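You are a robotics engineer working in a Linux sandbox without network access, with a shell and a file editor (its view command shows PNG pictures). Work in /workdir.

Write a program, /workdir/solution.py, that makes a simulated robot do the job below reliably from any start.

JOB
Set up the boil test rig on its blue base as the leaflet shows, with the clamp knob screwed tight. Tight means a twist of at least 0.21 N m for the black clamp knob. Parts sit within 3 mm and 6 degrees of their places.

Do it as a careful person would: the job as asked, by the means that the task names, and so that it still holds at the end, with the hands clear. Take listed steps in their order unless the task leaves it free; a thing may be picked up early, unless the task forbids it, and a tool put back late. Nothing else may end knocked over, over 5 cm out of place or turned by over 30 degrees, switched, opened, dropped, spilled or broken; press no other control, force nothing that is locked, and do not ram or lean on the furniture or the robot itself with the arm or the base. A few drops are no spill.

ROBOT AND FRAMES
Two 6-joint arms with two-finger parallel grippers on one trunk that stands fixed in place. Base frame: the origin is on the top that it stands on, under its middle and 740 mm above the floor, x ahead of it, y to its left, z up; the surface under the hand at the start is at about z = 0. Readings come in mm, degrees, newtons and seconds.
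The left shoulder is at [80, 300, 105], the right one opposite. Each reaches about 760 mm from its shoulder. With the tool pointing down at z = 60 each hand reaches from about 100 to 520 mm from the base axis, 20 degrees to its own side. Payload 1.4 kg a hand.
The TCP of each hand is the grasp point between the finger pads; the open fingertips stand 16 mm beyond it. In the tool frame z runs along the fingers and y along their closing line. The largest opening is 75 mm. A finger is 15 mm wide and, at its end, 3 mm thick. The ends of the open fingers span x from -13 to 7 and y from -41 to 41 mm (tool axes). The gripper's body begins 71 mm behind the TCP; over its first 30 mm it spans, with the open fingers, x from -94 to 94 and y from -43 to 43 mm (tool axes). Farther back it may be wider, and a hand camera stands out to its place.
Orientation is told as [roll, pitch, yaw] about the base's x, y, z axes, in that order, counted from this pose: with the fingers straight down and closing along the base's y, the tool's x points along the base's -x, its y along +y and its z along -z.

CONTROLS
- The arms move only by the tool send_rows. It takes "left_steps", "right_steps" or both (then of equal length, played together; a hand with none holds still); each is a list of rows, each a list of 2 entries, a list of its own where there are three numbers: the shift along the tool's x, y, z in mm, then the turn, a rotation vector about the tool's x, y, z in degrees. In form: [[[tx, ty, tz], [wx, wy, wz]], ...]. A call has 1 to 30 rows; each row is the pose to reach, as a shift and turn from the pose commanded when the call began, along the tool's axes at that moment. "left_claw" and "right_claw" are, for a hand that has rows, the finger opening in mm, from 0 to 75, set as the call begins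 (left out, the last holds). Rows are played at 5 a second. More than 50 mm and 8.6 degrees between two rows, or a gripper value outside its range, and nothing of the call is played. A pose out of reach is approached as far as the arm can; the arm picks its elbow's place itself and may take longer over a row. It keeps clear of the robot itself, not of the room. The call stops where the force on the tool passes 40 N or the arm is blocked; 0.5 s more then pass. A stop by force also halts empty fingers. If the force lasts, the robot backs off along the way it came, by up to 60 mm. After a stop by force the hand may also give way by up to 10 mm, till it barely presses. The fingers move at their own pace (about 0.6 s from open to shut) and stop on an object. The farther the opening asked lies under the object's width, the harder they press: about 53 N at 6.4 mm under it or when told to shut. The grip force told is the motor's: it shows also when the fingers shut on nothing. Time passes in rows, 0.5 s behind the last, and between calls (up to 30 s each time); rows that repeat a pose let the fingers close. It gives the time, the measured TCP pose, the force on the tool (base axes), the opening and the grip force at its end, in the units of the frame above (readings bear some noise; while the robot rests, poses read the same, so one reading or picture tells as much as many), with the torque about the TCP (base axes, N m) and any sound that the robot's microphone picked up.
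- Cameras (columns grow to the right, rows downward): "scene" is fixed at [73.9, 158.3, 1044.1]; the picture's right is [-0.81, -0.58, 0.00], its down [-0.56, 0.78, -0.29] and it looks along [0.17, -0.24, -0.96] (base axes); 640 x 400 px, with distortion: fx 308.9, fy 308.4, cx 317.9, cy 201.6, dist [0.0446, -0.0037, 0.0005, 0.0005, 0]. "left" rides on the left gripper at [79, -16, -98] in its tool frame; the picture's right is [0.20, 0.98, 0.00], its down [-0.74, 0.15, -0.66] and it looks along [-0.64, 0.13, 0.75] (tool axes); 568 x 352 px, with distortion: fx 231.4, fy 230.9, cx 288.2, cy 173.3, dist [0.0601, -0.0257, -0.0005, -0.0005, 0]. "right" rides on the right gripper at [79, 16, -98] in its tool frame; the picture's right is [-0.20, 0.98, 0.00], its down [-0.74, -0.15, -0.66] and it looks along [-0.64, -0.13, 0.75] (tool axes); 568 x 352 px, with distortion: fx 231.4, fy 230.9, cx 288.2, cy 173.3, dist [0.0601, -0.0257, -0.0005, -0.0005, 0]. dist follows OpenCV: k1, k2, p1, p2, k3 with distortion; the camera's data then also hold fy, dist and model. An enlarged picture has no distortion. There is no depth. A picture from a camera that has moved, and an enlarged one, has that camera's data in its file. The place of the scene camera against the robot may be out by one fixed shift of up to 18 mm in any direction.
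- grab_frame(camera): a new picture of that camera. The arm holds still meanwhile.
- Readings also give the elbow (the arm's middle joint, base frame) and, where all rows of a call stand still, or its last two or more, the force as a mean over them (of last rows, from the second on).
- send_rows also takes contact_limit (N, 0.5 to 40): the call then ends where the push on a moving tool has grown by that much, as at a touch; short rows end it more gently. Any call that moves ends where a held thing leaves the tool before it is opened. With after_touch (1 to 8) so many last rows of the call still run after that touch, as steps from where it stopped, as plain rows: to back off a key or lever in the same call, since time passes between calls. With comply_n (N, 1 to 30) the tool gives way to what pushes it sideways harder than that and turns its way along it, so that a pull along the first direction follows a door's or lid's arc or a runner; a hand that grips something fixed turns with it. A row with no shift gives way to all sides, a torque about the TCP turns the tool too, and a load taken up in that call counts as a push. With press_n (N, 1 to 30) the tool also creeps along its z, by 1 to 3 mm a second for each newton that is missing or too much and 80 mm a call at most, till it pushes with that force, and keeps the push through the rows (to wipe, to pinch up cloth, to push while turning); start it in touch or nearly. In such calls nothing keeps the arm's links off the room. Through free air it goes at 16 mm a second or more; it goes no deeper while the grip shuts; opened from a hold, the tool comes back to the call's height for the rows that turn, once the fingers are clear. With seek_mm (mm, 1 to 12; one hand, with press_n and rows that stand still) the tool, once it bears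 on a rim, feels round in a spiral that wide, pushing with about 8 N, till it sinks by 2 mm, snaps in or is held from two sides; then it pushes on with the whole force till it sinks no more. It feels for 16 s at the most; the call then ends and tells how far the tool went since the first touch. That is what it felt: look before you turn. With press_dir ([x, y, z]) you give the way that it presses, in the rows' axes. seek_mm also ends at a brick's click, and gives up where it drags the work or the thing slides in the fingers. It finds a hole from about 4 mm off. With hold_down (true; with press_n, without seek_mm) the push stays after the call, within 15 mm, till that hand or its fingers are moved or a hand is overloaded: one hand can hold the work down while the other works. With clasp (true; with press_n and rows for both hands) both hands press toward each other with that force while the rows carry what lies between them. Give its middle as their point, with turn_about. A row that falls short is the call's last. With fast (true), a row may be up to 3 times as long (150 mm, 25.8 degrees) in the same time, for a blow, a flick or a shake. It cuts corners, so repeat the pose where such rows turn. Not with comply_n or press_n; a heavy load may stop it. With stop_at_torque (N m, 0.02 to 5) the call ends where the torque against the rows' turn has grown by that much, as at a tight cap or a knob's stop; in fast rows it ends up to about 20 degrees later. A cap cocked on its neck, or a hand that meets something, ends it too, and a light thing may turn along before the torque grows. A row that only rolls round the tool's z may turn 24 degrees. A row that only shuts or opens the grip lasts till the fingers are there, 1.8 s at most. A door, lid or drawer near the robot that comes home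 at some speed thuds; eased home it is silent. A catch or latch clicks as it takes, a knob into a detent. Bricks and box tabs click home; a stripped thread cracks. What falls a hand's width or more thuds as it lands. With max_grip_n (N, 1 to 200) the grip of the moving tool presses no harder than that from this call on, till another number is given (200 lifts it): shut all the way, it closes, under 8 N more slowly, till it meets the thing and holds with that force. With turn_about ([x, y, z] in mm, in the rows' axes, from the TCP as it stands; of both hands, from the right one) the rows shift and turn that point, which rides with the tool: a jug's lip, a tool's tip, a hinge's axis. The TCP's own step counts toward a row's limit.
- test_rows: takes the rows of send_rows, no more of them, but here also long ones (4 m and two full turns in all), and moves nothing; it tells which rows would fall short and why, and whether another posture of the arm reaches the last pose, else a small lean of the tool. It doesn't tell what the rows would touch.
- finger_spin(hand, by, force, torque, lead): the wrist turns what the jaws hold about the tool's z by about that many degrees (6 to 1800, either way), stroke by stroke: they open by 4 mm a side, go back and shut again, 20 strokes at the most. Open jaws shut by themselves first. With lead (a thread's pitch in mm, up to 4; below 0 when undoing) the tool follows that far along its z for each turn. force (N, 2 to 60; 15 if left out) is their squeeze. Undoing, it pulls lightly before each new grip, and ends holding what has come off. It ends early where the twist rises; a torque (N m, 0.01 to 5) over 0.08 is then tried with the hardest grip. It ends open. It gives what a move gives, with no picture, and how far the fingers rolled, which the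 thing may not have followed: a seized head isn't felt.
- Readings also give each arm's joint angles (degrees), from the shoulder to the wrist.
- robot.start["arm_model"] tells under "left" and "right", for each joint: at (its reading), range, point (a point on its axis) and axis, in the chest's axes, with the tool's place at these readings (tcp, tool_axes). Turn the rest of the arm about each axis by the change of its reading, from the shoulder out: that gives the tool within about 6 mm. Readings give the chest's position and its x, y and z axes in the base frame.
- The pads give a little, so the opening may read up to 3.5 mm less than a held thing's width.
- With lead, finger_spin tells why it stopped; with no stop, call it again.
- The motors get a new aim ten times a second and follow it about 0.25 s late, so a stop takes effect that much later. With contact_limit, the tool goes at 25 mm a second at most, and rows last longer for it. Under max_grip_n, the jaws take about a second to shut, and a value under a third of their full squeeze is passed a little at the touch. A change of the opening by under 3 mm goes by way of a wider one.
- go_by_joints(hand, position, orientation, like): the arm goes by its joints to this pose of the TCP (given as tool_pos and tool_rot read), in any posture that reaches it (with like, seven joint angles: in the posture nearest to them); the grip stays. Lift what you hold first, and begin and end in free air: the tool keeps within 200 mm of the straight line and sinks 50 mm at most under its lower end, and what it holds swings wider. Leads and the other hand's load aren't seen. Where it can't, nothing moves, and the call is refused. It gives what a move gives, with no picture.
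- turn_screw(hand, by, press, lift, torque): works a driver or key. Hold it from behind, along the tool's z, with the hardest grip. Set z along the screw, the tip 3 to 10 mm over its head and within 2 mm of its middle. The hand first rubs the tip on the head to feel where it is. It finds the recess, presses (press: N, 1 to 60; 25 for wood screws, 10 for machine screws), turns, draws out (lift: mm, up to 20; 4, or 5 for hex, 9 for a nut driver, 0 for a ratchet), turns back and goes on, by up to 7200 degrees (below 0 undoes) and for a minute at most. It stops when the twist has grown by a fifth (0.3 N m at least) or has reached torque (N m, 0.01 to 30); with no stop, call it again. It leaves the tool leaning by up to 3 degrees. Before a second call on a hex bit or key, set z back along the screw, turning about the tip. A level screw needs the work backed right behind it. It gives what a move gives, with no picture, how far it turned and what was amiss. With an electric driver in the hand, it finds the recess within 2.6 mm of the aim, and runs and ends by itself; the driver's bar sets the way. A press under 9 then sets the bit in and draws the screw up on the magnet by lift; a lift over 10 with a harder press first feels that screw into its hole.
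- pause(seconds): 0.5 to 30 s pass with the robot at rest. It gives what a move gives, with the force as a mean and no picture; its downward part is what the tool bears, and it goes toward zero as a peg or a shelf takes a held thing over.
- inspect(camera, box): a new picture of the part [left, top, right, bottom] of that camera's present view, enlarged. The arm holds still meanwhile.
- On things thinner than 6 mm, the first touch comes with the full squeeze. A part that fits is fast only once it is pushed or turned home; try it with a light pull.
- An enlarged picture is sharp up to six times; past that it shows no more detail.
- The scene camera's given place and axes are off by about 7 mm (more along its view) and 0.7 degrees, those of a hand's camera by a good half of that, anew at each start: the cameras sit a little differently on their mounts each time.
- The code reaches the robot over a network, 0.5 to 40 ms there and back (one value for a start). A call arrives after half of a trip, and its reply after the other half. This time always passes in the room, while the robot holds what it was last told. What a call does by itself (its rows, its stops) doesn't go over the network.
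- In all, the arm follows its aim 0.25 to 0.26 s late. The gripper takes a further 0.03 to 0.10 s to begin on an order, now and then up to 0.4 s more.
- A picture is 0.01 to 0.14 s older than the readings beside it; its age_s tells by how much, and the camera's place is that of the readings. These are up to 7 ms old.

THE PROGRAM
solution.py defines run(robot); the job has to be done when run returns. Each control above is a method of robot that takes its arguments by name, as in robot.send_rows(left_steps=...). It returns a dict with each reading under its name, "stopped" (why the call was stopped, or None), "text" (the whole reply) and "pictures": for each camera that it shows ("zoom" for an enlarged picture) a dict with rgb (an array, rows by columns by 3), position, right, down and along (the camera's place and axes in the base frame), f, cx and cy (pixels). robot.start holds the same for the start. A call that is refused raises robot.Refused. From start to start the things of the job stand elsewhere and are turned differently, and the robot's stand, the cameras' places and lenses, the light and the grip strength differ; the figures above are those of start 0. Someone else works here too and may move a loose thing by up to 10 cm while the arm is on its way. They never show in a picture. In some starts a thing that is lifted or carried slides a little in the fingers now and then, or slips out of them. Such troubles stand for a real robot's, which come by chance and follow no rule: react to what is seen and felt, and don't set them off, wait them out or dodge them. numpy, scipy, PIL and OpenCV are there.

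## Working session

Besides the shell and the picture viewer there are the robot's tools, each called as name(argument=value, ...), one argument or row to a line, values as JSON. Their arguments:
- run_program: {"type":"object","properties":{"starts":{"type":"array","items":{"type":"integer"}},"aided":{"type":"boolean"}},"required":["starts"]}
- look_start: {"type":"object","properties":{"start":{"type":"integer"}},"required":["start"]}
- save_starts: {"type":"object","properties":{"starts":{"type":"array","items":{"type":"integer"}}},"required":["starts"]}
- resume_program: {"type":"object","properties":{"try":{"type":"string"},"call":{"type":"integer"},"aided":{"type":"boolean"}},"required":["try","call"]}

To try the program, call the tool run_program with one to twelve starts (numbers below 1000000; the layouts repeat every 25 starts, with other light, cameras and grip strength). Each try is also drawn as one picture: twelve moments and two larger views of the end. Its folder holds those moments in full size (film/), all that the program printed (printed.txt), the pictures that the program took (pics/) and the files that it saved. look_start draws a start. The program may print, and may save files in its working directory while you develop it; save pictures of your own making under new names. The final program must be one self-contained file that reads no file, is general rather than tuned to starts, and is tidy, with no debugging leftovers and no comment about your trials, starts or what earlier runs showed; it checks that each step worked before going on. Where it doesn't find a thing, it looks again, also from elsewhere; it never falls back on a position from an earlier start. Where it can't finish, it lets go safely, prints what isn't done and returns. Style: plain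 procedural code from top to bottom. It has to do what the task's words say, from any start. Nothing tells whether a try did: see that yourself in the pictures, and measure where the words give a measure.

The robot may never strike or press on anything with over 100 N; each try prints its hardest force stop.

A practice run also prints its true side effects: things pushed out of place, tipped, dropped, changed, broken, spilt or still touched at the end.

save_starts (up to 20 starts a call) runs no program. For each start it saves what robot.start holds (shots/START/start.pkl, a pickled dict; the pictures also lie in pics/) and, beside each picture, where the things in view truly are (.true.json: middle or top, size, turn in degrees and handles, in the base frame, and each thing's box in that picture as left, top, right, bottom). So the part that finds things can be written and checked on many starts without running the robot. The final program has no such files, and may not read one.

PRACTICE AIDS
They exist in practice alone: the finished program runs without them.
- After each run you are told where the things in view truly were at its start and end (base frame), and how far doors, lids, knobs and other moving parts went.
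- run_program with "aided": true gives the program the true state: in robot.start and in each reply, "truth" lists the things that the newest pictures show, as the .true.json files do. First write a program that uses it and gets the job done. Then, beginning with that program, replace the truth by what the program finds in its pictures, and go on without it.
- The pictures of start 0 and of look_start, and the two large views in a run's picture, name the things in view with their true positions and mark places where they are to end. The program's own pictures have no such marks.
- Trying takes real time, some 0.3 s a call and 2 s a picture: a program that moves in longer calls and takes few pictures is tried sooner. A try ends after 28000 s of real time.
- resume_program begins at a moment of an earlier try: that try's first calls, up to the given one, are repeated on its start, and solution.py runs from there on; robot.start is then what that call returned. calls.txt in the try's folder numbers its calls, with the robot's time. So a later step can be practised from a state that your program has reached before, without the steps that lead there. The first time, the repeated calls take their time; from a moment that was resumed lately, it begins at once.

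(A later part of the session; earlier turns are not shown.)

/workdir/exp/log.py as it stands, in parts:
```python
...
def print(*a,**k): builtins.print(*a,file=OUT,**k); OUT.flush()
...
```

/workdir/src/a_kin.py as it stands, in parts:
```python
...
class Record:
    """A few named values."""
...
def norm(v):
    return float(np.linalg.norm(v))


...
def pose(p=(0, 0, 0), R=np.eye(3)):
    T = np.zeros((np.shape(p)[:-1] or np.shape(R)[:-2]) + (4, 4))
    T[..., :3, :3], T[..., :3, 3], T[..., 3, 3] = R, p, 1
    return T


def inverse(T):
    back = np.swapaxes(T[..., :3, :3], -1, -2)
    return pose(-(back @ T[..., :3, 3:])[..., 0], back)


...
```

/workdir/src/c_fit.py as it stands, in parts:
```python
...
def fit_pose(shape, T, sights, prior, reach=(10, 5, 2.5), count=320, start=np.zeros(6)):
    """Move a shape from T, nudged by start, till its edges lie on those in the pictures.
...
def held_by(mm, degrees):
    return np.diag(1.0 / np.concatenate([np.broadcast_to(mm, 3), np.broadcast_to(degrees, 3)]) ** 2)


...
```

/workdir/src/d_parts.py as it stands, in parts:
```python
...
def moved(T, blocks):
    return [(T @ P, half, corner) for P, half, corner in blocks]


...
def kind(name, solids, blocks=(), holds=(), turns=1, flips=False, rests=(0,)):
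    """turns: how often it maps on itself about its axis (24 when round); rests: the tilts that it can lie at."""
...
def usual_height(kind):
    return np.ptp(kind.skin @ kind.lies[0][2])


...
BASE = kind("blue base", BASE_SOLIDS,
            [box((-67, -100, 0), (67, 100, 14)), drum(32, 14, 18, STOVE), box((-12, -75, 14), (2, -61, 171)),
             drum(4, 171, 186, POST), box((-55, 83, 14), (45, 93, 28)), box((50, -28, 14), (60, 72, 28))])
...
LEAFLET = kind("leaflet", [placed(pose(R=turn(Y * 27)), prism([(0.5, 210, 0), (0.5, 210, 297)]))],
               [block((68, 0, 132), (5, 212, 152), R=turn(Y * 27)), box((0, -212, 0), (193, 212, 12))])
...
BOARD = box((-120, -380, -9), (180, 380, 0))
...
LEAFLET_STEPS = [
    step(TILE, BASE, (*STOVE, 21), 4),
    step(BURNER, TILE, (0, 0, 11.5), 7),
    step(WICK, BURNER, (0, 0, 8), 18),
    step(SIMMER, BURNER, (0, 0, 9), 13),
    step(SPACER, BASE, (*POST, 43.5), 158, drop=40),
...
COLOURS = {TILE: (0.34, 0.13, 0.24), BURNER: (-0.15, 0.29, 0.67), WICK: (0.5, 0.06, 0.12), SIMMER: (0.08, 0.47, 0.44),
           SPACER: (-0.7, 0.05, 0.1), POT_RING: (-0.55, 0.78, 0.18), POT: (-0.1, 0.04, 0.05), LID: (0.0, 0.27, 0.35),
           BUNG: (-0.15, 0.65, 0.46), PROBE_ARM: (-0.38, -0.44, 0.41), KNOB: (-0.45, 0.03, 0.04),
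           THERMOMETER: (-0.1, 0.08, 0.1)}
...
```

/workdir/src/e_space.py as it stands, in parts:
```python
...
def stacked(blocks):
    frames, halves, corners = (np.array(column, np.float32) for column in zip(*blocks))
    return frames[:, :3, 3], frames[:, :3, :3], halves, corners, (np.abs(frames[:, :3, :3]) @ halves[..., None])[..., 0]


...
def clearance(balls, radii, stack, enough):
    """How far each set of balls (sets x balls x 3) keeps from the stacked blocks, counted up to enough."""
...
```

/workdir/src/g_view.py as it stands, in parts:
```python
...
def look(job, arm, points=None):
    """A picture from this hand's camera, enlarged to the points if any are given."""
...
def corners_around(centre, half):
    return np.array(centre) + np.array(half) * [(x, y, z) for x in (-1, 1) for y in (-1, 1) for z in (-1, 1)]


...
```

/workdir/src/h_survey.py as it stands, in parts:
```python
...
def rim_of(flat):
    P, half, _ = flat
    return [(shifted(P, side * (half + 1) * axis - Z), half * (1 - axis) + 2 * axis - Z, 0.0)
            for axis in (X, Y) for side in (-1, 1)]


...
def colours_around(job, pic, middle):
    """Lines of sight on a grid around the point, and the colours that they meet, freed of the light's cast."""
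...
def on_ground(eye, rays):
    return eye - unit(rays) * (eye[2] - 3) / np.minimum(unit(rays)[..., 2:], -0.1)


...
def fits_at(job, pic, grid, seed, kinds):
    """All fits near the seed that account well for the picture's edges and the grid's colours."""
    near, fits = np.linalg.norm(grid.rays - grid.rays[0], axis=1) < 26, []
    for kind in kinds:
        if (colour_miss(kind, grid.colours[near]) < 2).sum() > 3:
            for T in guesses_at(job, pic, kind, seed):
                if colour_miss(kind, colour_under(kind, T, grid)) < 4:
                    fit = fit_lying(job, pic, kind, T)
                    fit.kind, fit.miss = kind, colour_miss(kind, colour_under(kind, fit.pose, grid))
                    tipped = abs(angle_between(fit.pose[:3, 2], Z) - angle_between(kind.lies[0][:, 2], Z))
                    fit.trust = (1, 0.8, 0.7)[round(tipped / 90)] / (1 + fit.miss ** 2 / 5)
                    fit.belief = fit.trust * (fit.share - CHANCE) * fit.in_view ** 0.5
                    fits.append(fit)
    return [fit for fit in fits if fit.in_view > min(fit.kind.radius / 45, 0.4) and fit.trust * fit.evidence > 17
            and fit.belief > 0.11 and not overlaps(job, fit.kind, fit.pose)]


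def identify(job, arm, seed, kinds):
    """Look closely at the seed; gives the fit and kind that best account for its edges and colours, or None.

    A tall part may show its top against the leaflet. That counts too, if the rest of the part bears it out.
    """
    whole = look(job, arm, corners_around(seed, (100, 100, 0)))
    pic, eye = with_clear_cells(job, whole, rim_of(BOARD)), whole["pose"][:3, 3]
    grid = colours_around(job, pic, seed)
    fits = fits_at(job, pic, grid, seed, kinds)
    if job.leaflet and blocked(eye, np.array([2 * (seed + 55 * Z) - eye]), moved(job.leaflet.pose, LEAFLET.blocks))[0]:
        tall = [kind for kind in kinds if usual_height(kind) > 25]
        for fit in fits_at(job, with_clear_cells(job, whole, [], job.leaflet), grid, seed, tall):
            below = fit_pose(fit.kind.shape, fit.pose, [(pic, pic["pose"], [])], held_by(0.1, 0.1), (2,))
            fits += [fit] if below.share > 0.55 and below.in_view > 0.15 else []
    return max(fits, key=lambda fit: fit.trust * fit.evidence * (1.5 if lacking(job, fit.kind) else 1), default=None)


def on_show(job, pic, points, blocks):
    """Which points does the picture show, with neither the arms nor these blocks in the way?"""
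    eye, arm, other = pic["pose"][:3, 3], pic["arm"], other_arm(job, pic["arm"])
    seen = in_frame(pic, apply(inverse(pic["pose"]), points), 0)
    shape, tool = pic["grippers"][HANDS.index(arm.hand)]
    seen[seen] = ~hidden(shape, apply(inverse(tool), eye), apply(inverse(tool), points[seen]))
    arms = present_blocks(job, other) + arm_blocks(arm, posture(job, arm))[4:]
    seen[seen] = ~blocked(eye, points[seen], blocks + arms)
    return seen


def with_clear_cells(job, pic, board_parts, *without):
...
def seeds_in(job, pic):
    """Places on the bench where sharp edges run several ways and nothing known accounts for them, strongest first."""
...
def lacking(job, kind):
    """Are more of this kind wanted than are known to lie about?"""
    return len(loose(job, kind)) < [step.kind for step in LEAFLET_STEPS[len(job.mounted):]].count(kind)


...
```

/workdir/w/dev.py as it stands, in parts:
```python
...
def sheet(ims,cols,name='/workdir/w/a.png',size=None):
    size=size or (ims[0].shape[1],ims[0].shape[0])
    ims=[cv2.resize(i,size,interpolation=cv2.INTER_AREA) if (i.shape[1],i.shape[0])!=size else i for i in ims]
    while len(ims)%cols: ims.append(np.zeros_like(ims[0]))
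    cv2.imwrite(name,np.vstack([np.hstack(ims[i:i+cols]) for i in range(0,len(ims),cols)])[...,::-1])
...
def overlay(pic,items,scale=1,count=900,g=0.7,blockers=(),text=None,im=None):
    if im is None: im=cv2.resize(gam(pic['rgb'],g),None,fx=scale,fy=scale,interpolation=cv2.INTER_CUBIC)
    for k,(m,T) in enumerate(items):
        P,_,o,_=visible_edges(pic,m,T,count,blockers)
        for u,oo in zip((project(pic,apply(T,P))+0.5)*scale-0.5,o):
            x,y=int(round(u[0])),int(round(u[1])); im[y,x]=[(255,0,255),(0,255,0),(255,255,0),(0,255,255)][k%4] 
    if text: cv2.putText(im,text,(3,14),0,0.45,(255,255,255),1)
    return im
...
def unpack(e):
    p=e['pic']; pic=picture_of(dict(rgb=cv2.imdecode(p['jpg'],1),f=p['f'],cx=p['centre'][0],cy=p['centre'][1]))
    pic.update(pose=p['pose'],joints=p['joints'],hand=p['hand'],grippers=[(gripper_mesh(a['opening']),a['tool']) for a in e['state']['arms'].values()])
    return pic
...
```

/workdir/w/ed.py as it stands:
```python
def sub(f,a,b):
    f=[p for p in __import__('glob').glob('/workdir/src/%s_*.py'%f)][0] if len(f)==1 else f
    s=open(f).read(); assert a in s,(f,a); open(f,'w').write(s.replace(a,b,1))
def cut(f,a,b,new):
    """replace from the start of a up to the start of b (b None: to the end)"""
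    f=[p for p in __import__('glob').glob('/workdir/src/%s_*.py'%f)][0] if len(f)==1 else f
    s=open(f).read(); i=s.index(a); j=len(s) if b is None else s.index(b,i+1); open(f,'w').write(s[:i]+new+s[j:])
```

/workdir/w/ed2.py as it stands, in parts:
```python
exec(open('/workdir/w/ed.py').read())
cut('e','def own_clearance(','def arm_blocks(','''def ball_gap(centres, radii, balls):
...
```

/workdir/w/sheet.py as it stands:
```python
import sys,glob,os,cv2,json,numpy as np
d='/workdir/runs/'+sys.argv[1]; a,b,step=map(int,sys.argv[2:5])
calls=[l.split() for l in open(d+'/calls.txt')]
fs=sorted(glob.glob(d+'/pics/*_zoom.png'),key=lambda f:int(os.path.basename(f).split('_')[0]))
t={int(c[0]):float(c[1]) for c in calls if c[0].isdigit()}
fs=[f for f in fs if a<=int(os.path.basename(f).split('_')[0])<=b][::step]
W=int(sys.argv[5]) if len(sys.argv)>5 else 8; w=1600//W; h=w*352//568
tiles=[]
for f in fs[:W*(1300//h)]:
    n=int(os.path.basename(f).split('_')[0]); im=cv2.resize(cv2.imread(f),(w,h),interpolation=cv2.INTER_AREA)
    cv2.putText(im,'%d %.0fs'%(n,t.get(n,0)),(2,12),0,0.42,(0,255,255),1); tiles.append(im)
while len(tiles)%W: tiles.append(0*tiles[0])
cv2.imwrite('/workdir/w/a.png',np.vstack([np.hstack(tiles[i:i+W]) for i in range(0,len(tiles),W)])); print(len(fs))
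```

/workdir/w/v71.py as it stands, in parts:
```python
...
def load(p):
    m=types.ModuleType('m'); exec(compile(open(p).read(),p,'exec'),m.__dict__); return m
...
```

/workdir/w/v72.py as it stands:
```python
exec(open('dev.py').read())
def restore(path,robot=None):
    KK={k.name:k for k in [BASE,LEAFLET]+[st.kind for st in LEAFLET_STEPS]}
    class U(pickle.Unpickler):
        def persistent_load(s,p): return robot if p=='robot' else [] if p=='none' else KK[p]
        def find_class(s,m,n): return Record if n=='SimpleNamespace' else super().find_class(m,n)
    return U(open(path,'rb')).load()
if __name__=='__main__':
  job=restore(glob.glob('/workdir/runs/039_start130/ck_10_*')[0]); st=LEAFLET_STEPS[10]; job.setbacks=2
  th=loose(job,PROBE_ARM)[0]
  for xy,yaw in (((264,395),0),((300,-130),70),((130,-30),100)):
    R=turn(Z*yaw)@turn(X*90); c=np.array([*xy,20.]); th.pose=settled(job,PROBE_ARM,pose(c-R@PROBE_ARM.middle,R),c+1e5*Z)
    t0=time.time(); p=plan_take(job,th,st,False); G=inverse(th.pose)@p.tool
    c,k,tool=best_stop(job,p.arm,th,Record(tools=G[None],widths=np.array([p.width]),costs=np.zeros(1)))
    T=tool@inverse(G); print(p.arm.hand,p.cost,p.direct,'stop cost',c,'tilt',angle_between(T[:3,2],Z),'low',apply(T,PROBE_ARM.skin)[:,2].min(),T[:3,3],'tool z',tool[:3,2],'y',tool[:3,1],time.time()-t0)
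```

View /workdir/w/a.png

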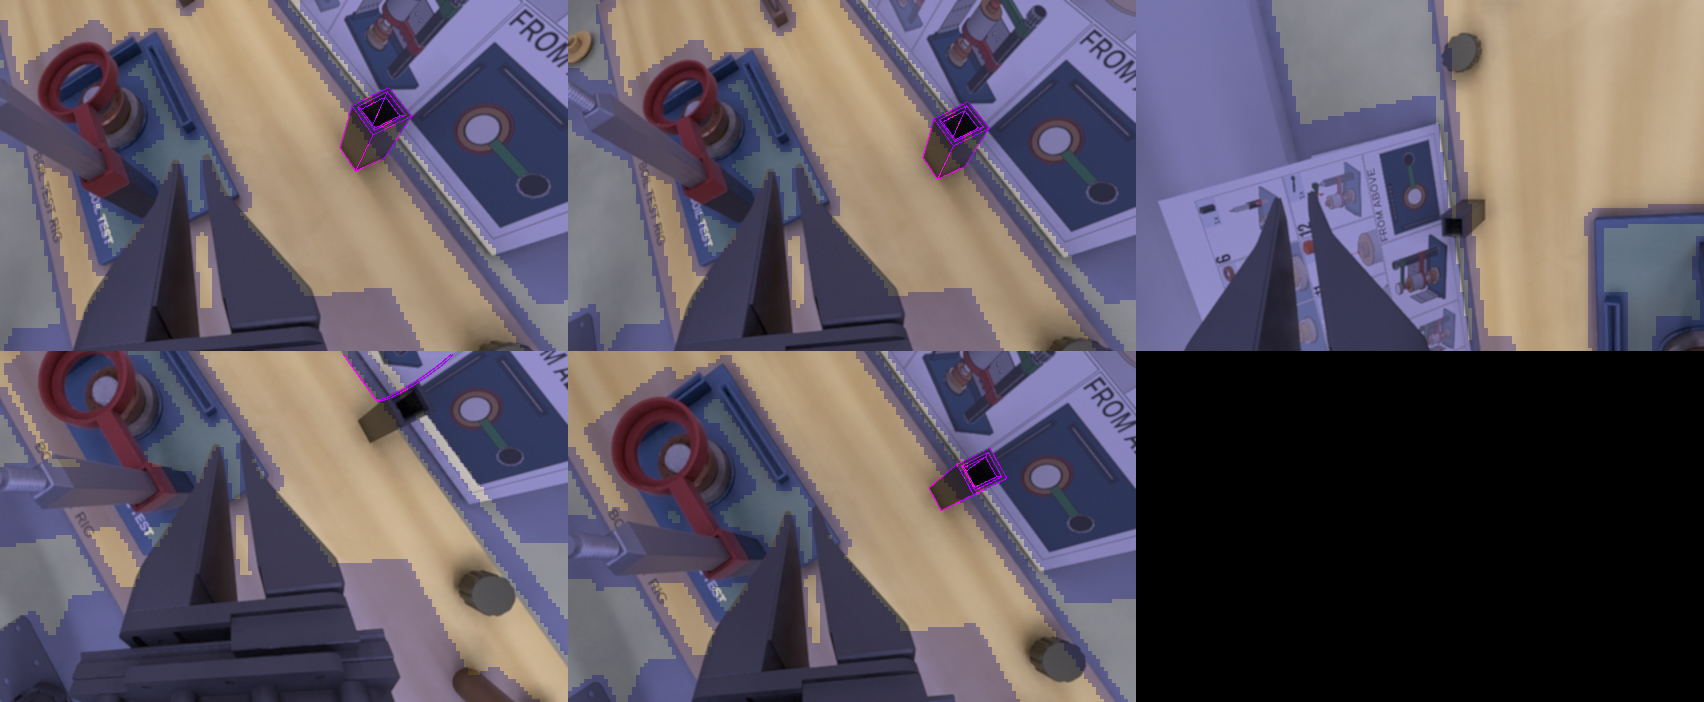

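```bash
cd /workdir && python - <<'E'
exec(open('/workdir/w/ed.py').read())
cut('h','''    A tall part may show''','def on_show(','''    A part that stands before the leaflet shows its top against it. That counts too, if the rest of it agrees.
    """
    whole = look(job, arm, corners_around(seed, (100, 100, 0)))
    pic = with_clear_cells(job, whole, rim_of(BOARD))
    grid = colours_around(job, pic, seed)
    fits = fits_at(job, pic, grid, seed, kinds)
    if job.leaflet and clearance(seed[None, None], [0.0], stacked(moved(job.leaflet.pose, LEAFLET.blocks)), 80)[0] < 80:
        tall = [kind for kind in kinds if usual_height(kind) > 25]
        for fit in fits_at(job, with_clear_cells(job, whole, [], job.leaflet), grid, seed, tall):
            rest_of_it = fit_pose(fit.kind.shape, fit.pose, [(pic, pic["pose"], [])], held_by(0.1, 0.1), (2,))
            if fit.tipped < 20 and fit.in_view > 0.6 and rest_of_it.share > 0.55 and rest_of_it.in_view > 0.15:
                fits.append(fit)
    return max(fits, key=lambda fit: fit.trust * fit.evidence * (1.5 if lacking(job, fit.kind) else 1), default=None)


''')
sub('h','''                    tipped = abs(''','''                    fit.tipped = abs(''')
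sub('h','[round(tipped / 90)]','[round(fit.tipped / 90)]')
E
cd w; python v74.py 631 633 640 742 745; sed -n 72,100p dev.py; grep -l "identify" v*.py | tr '\n' ' '
```

```text
631 base 0.57 [ 519. -150.    0.] 1.1s spacer [ 478.87 -229.76   37.38] tilt 0 yaw 89 share 0.73 view 1.00 ev 92
633 base 0.57 [ 519. -150.    0.] 1.0s spacer [ 478.79 -229.92   37.59] tilt 0 yaw 89 share 0.72 view 1.00 ev 91
640 base 0.82 [ 519. -150.    0.] 0.9s spacer [ 481.74 -233.11   38.32] tilt 0 yaw 85 share 0.64 view 1.00 ev 68
742 base 0.40 [ 519. -150.    0.] 0.9s None
745 base 0.56 [ 519. -150.    0.] 0.8s spacer [ 481.83 -233.19   37.51] tilt 0 yaw 83 share 0.69 view 1.00 ev 70
def joints_of(hand, reading):
    a = reading[hand + "_joint angles"]; m = {'left':-1,'right':1}[hand]
    return np.array([m * a[0], a[1], a[3] - 90, a[4], m * (a[5] - 90), m * a[6]])
def unpack(e):
    p=e['pic']; pic=picture_of(dict(rgb=cv2.imdecode(p['jpg'],1),f=p['f'],cx=p['centre'][0],cy=p['centre'][1]))
    pic.update(pose=p['pose'],joints=p['joints'],hand=p['hand'],grippers=[(gripper_mesh(a['opening']),a['tool']) for a in e['state']['arms'].values()])
    return pic
class Fake:
    """kinematic stand-in"""
    def __init__(s,n):
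        s.start=pickle.load(open(f'/workdir/shots/{n}/start.pkl','rb')); s.r={k:v for k,v in s.start.items() if k!='pictures'}; s.calls=0
    def send_rows(s,**k):
        for h in HANDS:
            if h+'_steps' in k:
                T0=tool_reading(h,s.r); prev=T0; assert len(k[h+'_steps'])<=30
                for t,w in k[h+'_steps']:
                    T=T0@pose(t,turn(w)); g=gap(prev,T); assert g[0]<50 and g[1]<8.6,g; prev=T
                s.r=dict(s.r); s.r[h+'_tool_pos']=T[:3,3]; s.r[h+'_tool_rot']=Rotation.from_matrix(T[:3,:3]@TOOL_DOWN).as_euler('xyz',degrees=True)
                q=solve_joints(FOOT[h],T); m=-1 if h=='left' else 1; s.r[h+'_joint angles']=[m*q[0],q[1],0,q[2]+90,q[3],m*q[4]+90,m*q[5]]
                if h+'_claw' in k: s.r[h+'_grip_width']=k[h+'_claw']
                s.r['time']+=0.2*len(k[h+'_steps'])+.55
        s.r['stopped']=None; return s.r
    def pause(s,seconds): s.r['time']+=seconds; return s.r
    def inspect(s,camera,box): return {'pictures':{'zoom':s.start['pictures'][camera]}}
def use(f): exec(open(f).read().split('\nif __name__')[0],globals())
import json
NAMES={'round heat tile':'heat tile','brass test burner':'burner','white wick roll':'wick','copper simmer ring':'simmer ring','black spacer':'spacer','red pot ring':'pot ring','small test pot':'pot','cork lid':'lid','orange probe bung':'bung','green probe arm':'probe arm','dial thermometer':'thermometer','draft screen':'draft screen','black clamp knob':'knob'}
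def truth(s):
    out={}
v11.py v44.py v46.py v50.py v63.py v64.py v74.py 
```

```bash
cd /workdir/w && cat > v75.py <<'E'
# replay logged identify calls near the leaflet: masked-only vs with the second pass
exec(open('v72.py').read().split("if __name__")[0])
K2={k.name:k for k in [BASE,LEAFLET]+[st.kind for st in LEAFLET_STEPS]}
g=globals(); ims=[]; same=0
for s in sys.argv[2:]:
    L=load(39,s); job=restore(sorted(glob.glob(f'/workdir/runs/039_start{s}/ck_0_*'))[0])
    if not job.leaflet: print(s,'no leaflet'); continue
    for i,e in enumerate(L):
        if e['tag']!='pic' or e['by']!='identify': continue
        pic=unpack(e); st=e['state']; arm=pic['arm']=job.arms[pic['hand']]; job.reading=e['reading']; job.setbacks=st['setbacks']
        job.things=[Record(kind=K2[n],pose=T,held=h,seated=sd,belief=0) for n,T,h,sd in st['things']]; job.base=job.things[0]
        job.leaflet=next(t for t in job.things if t.kind is LEAFLET); job.mounted=[t for t in job.things if t.seated and t.kind not in(BASE,LEAFLET)]
        eye=pic['pose'][:3,3]; mid=on_ground(eye,pic['pose'][:3,:3]@np.append((pic['size']/2-pic['centre'])/pic['f'],1))
        if mid[0]<job.bench[0,3]+60: continue
        g['look']=lambda *a,**k: pic
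        wanted=[x.kind for x in LEAFLET_STEPS[len(job.mounted):]]; kinds=[k for k in COLOURS if k in wanted]
        seeds=[sd for sd in seeds_in(job,pic) if clearance(sd[None,None],[0.],stacked(moved(job.leaflet.pose,LEAFLET.blocks)),80)[0]<80][:2]
        for seed in seeds:
            new=identify(job,arm,seed,kinds); lf=job.leaflet; g2=g['usual_height']; g['usual_height']=lambda k:0; old=identify(job,arm,seed,kinds); g['usual_height']=g2
            d=lambda f: 'None' if f is None else '%s %s t%.0f sh%.2f v%.2f ev%.0f'%(f.kind.name,f.pose[:3,3].round(),f.tipped,f.share,f.in_view,f.evidence)
            if (new is None)!=(old is None) or new and (new.kind is not old.kind or norm(new.pose[:3,3]-old.pose[:3,3])>2):
                print(s,i,d(old),'->',d(new),flush=True); ims.append(overlay(pic,[(f.kind.shape,inverse(pic['pose'])@f.pose) for f in (new,old) if f],1,text=f'{s} {i}'))
            else: same+=1
print('same',same)
if ims: sheet(ims[:15],3,sys.argv[1])
E
(timeout 500 python v75.py a.png 126 129 130 131 132 133 > p0.txt 2>&1 &); timeout 500 python v75.py b.png 137 138 140 143 144 147 > p1.txt 2>&1; sleep 20; cat p0.txt p1.txt
```

```text
131 483 None -> spacer [ 478. -231.   38.] t1 sh0.76 v0.89 ev88
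131 484 None -> spacer [ 479. -231.   38.] t0 sh0.80 v0.88 ev83
131 486 None -> spacer [ 479. -231.   38.] t0 sh0.84 v0.89 ev106
131 488 None -> spacer [ 479. -231.   38.] t0 sh0.81 v0.92 ev89
131 640 None -> spacer [ 478. -229.   38.] t0 sh0.73 v1.00 ev94
131 641 None -> spacer [ 478. -229.   38.] t0 sh0.74 v1.00 ev96
133 76 pot [441.  73.  36.] t4 sh0.69 v0.61 ev57 -> pot [445.  74.  34.] t0 sh0.67 v0.92 ev94
same 62
140 755 pot [468. -41.  47.] t129 sh0.85 v0.52 ev72 -> pot [454. -46.  35.] t2 sh0.68 v1.00 ev114
same 67
```

```bash
cd /workdir && grep -h "draft screen" runs/03[0-9]_start*/out.txt 2>/dev/null | grep misfit | sed 's/.*seen/seen/' | tail -75 | awk '{printf "%s   ",$0; if(NR%2==0) print ""}'
```

```text
seen 0.80 0.73 misfit 0.4 [ 0.5  1.2  0.2 -1.7 -0.   0.1]   seen 0.84 0.79 misfit 0.4 [ 0.3 -1.2 -0.4  1.9  0.4  0.2]   
seen 0.73 0.75 misfit 0.6 [ 0.2  2.2  0.4 -2.5  0.1 -0.2]   seen 0.75 0.79 misfit 0.3 [ 0.2 -1.2 -0.2  1.5  0.2  0.2]   
seen 0.66 0.74 misfit 0.5 [ 0.5 -1.4  0.8  2.1 -0.1  0.3]   seen 0.75 0.79 misfit 0.4 [-0.   0.1  0.9  0.   0.  -0. ]   
seen 0.87 0.67 misfit 0.6 [-1.1 -0.3  0.5 -0.3  0.2  0.1]   seen 0.77 0.78 misfit 0.3 [-0.4 -0.3  0.5  0.2  0.3 -0.1]   
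seen 0.83 0.76 misfit 0.2 [-0.2  0.  -0.1  0.3 -0.5 -0.2]   seen 0.78 0.74 misfit 0.1 [ 0.2 -0.1 -0.3 -0.1  0.2  0.2]   
seen 0.79 0.73 misfit 0.1 [ 0.  -0.3 -0.1  0.1 -0.   0.1]   seen 0.80 0.78 misfit 0.3 [-0.5 -0.4  0.2  0.1 -0.1 -0. ]   
seen 0.78 0.74 misfit 0.5 [ 0.4  1.7 -0.1 -2.2  0.  -0.1]   seen 0.78 0.77 misfit 0.6 [-0.3 -1.9  0.5  2.8  0.2  0.3]   
seen 0.79 0.73 misfit 0.2 [ 0.2  0.2 -0.  -0.1 -0.3 -0.3]   seen 0.80 0.80 misfit 0.5 [-0.6  0.1  1.   0.2 -0.4 -0.2]   
seen 0.79 0.73 misfit 0.1 [0.3 0.1 0.  0.  0.  0. ]   seen 0.77 0.76 misfit 0.2 [ 0.4  0.2  0.4 -0.1 -0.   0.3]   
seen 0.74 0.73 misfit 0.4 [-0.9  0.3  0.8  0.1 -0.1  0.3]   seen 0.80 0.74 misfit 0.6 [-1.4  0.7  0.7 -1.4 -0.1  0.1]   
seen 0.77 0.74 misfit 0.6 [-0.8 -1.4  0.3  2.9  0.1 -0. ]   seen 0.80 0.90 misfit 0.5 [-1.4 -1.1  0.9  1.1 -0.4  0.1]   
seen 0.83 0.73 misfit 0.3 [ 0.3 -0.1  0.1  0.  -0.4 -0.1]   seen 0.79 0.78 misfit 0.2 [-0.2  0.1  0.  -0.2  0.2 -0.3]   
seen 0.74 0.72 misfit 0.3 [-0.2 -0.   0.6 -0.1  0.2 -0.3]   seen 0.72 0.75 misfit 0.5 [ 0.5 -1.8  0.2  2.3  0.1  0.2]   
seen 0.80 0.73 misfit 0.3 [-0.7  0.2  0.6 -0.1 -0.2 -0.3]   seen 0.75 0.78 misfit 0.6 [-1.  -0.2  0.2  0.2  0.5  0.1]   
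seen 0.76 0.75 misfit 0.5 [ 0.1  1.9  0.5 -2.3  0.3 -0.5]   seen 0.78 0.93 misfit 0.8 [-1.3 -0.  -0.1 -0.1  0.5 -0.1]   
seen 0.80 0.64 misfit 0.5 [ 0.8 -0.4  0.1 -0.  -0.1  0. ]   seen 0.76 0.77 misfit 0.2 [-0.4  0.   0.4 -0.  -0.1 -0.2]   
seen 0.80 0.74 misfit 0.2 [-0.1  0.1  0.4 -0.  -0.1 -0.2]   seen 0.79 0.95 misfit 0.3 [-0.3 -1.1  0.6  1.5 -0.1  0.2]   
seen 0.80 0.75 misfit 0.6 [ 1.3 -0.5 -0.1  0.1  0.2  0.3]   seen 0.78 0.74 misfit 0.5 [ 0.1  1.8  0.2 -2.2  0.2  0.3]   
seen 0.72 0.74 misfit 0.4 [-0.9  0.2  0.8 -0.1  0.   0.5]   seen 0.88 0.70 misfit 0.2 [ 0.3  0.2  0.4 -0.4  0.1 -0.4]   
seen 0.84 0.75 misfit 0.7 [ 1.3 -1.7 -0.4  1.4 -0.1  0.3]   seen 0.78 0.75 misfit 0.4 [-0.   0.7  0.3  0.1 -0.5  0. ]   
seen 0.73 0.78 misfit 0.3 [ 0.5 -0.4 -0.4  0.2 -0.1  0.3]   seen 0.79 0.77 misfit 0.2 [ 0.5  0.2  0.5  0.   0.  -0.1]   
seen 0.79 0.80 misfit 1.0 [ 2.2 -0.1 -0.9 -0.1  0.1  0.3]   seen 0.87 0.75 misfit 0.4 [-1.   0.3  0.5 -0.2 -0.1  0.2]   
seen 0.70 0.76 misfit 0.3 [-0.6 -0.3  0.7 -0.3 -0.2  0.2]   seen 0.76 0.74 misfit 0.4 [ 0.4  1.6  0.7 -1.9 -0.5 -0. ]   
seen 0.81 0.74 misfit 0.4 [ 0.8 -0.8 -0.3  1.4 -0.1  0.1]   seen 0.83 0.72 misfit 0.2 [-0.2 -0.3 -0.3 -0.   0.  -0.1]   
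seen 0.81 0.74 misfit 0.2 [ 0.4  0.1  0.3 -0.   0.   0.4]   seen 0.77 0.79 misfit 0.3 [-0.6 -0.2  0.6  0.  -0.2  0.1]   
seen 0.81 0.72 misfit 0.2 [-0.5  0.5  0.4 -0.2 -0.2 -0. ]   seen 0.77 0.75 misfit 0.6 [ 1.1 -0.4  0.1  0.  -0.1  0.3]   
seen 0.77 0.74 misfit 0.2 [ 0.5  0.1  0.5 -0.1 -0.  -0. ]   seen 0.81 0.70 misfit 0.2 [-0.4 -0.5  0.1  0.3 -0.1  0. ]   
seen 0.79 0.79 misfit 0.4 [ 0.3 -0.1  0.3 -0.2  1.3  0.4]   seen 0.79 0.93 misfit 0.6 [ 0.1 -2.1  0.3  2.8  0.4  0.3]   
seen 0.80 0.74 misfit 0.2 [-0.1  0.5  0.  -0.2 -0.3 -0.4]   seen 0.80 0.78 misfit 0.2 [ 0.3 -0.4 -0.   0.2 -0.   0.4]   
seen 0.77 0.73 misfit 0.4 [-0.2  1.1 -0.2 -1.6 -0.3  0.5]   seen 0.84 0.61 misfit 0.5 [-0.6 -2.   0.2  2.3 -0.2  0.1]   
seen 0.80 0.59 misfit 0.3 [ 0.4  0.  -0.3 -0.1 -0.2  0.3]   seen 0.79 0.74 misfit 0.5 [-0.4  1.   0.3  0.1  0.1 -0.4]   
seen 0.76 0.79 misfit 0.2 [ 0.4  0.2 -0.3  0.2 -0.   0.6]   seen 0.75 0.77 misfit 0.4 [ 0.7  1.2  0.5 -1.6 -0.3 -0.2]   
seen 0.77 0.73 misfit 0.4 [-0.7 -0.9  0.8  1.4  0.2 -0.1]   seen 0.70 0.64 misfit 0.5 [-0.1 -1.2 -0.7  2.1 -0.1  0.2]   
seen 0.81 0.70 misfit 0.7 [-0.1 -2.2  0.7  3.2 -0.2  0.3]   seen 0.77 0.76 misfit 0.3 [-0.8 -0.9  0.2  1.5 -0.3 -0. ]   
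seen 0.81 0.75 misfit 0.7 [-1.3  0.2  0.8  0.2  0.3 -0.3]   seen 0.76 0.88 misfit 0.9 [ 1.  -2.7 -0.4  4.1 -0.4  0. ]   
seen 0.79 0.83 misfit 0.4 [-0.2 -1.  -0.4  1.6  0.2  0. ]   seen 0.78 0.75 misfit 0.2 [-0.5  0.   0.1 -0.1 -0.1  0.3]   
seen 0.79 0.75 misfit 0.4 [-0.1 -0.2 -0.2 -0.2  1.   0.3]   seen 0.83 0.74 misfit 0.3 [ 0.3  0.5  0.2 -0.1 -0.1  0.2]   
```

```bash
cd /workdir && python w/sheet.py 042_start192 1590 1660 1 5; tail -3 runs/042_start192/calls.txt
```

```text
25
1648 2037.0 s send_rows
1649 2041.3 s send_rows
1650 2046.7 s send_rows
```

View /workdir/w/a.png

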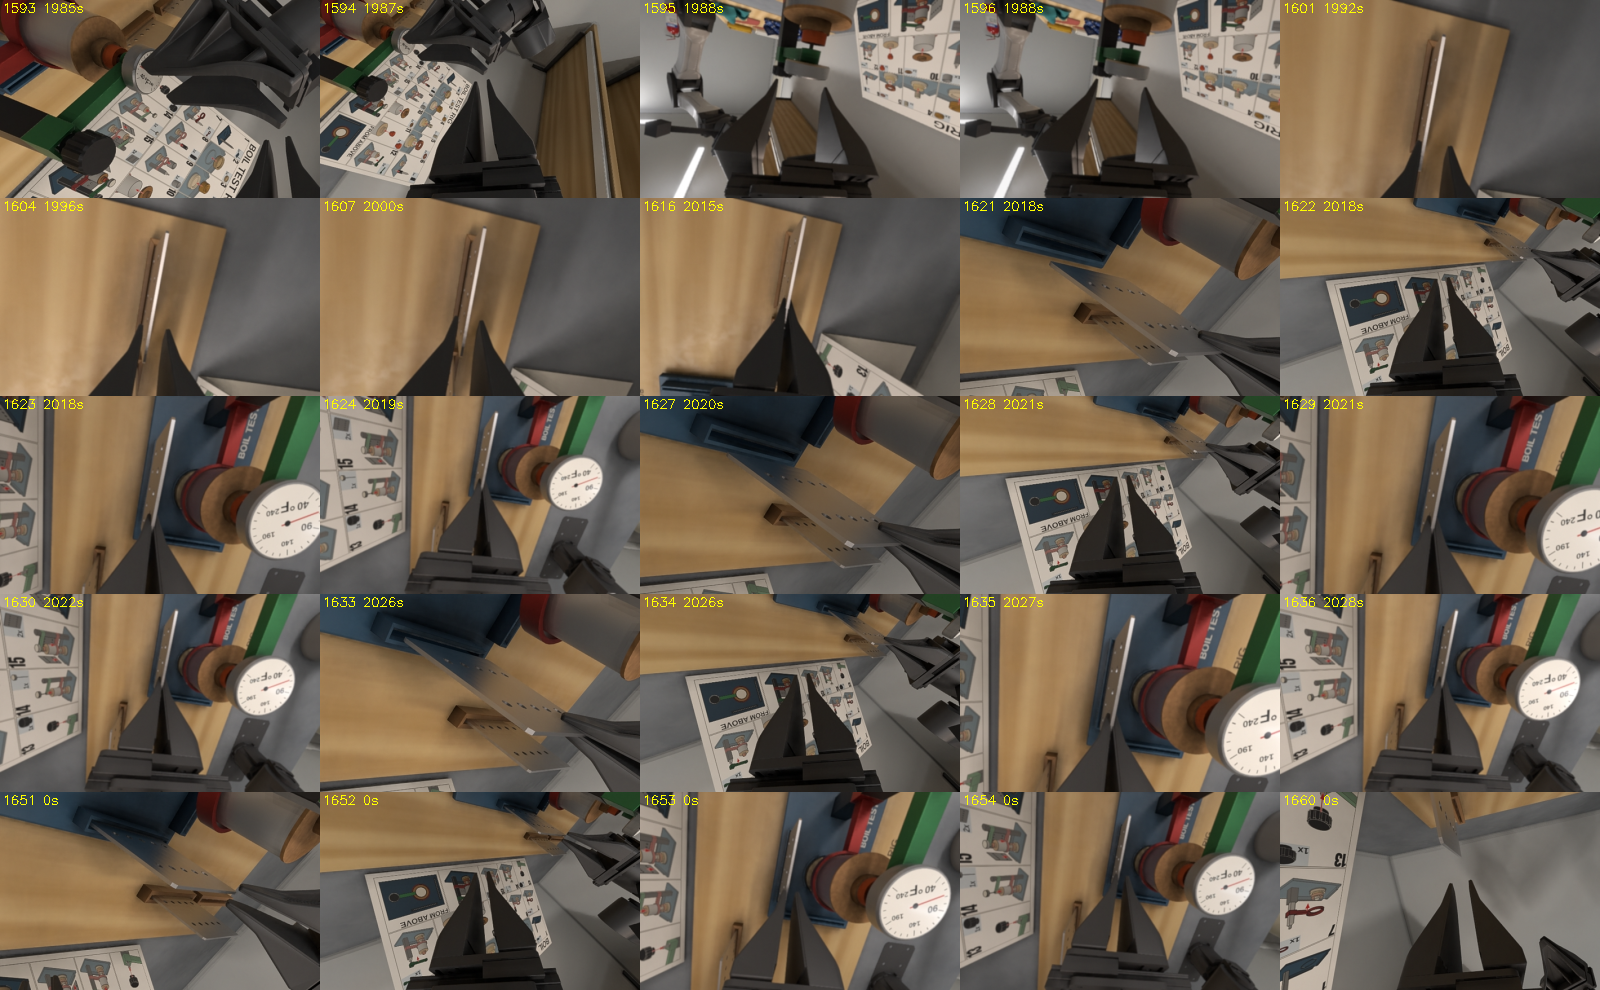

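```bash
cd /workdir && grep -l "screen sits askew" runs/*/out.txt runs/*/printed.txt 2>/dev/null; for f in $(grep -l "screen sits askew" runs/03*/out.txt 2>/dev/null); do echo "== $f"; grep -B1 -A3 "screen sits askew" $f | cut -c1-170; done | head -50; cat exp/e12.py
```

```text
runs/032_start27/out.txt
runs/032_start29/out.txt
runs/032_start34/out.txt
runs/032_start35/out.txt
runs/036_start74/out.txt
runs/030_start3/printed.txt
runs/040_start153/printed.txt
== runs/032_start27/out.txt
1843 s draft screen l 2.6    left -1.7/0 2   seen 0.82 0.75 misfit 1.0 [-0.  -2.3  0.   3.2  0.3  0.3]
  ! the draft screen sits askew
1893 s draft screen l 0.6    left -0.2/0 2   seen 0.76 0.79 misfit 0.5 [ 1.1 -0.3  0.4 -0.   0.3  0.1]
1927 s draft screen r 2.3    left -1.0/0 2   seen 0.85 0.76 misfit 0.2 [-0.1 -0.4  0.1 -0.5 -0.1  0.5]
cpu 285
== runs/032_start29/out.txt
1462 s draft screen l 4.4    left -0.9/0 2   seen 0.61 0.73 misfit 2.2 [-4.7  0.2  3.8  1.4 -0.5 -0.3]
  ! the draft screen sits askew
1507 s draft screen l 0.8    left -1.1/0 2   seen 0.70 0.73 misfit 1.3 [-2.8  0.3  1.   0.9 -0.  -0.3]
  ! the draft screen sits askew
1539 s draft screen l 0.6    left -1.5/0 2   seen 0.76 0.72 misfit 0.7 [-0.4  1.4  0.3 -2.8  0.4  0.2]
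1570 s draft screen r 2.3    held up at 13.6/0
   left 0.1/0 2   seen 0.75 0.78 misfit 0.4 [ 0.2 -0.8  0.4  0.4 -0.1  0.7]
== runs/032_start34/out.txt
   seen 0.69 0.80 misfit 2.1 [-4.6  0.1  1.5 -0.  -0.1 -0.5]
  ! the draft screen sits askew
1437 s draft screen l 0.2    left -0.9/0 2   seen 0.82 0.53 misfit 0.8 [-0.5  1.8  0.2 -3.1  0.1 -0.1]
cpu 175
== runs/032_start35/out.txt
1304 s draft screen l 2.7    left -1.9/0 2   seen 0.78 0.77 misfit 1.1 [ 1.  -2.3 -0.3  2.5 -0.   0.3]
  ! the draft screen sits askew
1351 s draft screen l 0.6    left -1.0/0 2   seen 0.67 0.75 misfit 0.9 [-0.7 -1.9  1.6  2.8 -0.1 -0.4]
1395 s draft screen r 2.5    left 0.7/0 2   seen 0.78 0.74 misfit 0.9 [-0.1  1.9 -0.3 -2.8  0.2 -0.4]
cpu 197
== runs/036_start74/out.txt
   left 0.1/0 2   seen 0.79 0.71 misfit 2.7 [ 1.2 -0.1  5.3  0.6  9.1  0. ]
  ! the draft screen sits askew
1881 s draft screen l 0.6     held up at 9.6  ! the draft screen stopped 10 mm short of its seat
   left 0.5/0 2   seen 0.80 0.56 misfit 0.3 [-0.6  0.   0.3  0.2  0.2  0.1]
1953 s draft screen l 1.5  costs [7.5, 1.3]
def run2(robot):
    job=new_job(robot)
    try:
        get_ready(job); job.wide_views.clear()
        print(job.reading['time'],job.base.pose[:2,3],len(loose(job)))
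        for i,st in enumerate(LEAFLET_STEPS):
            checkpoint(job,i); mount(job,st)
        builtins.print('ALL DONE',job.reading['time'])
    except Trouble as t: builtins.print('GAVE UP',t)
    withdraw(job)
    keep('end',state=state(job))
```

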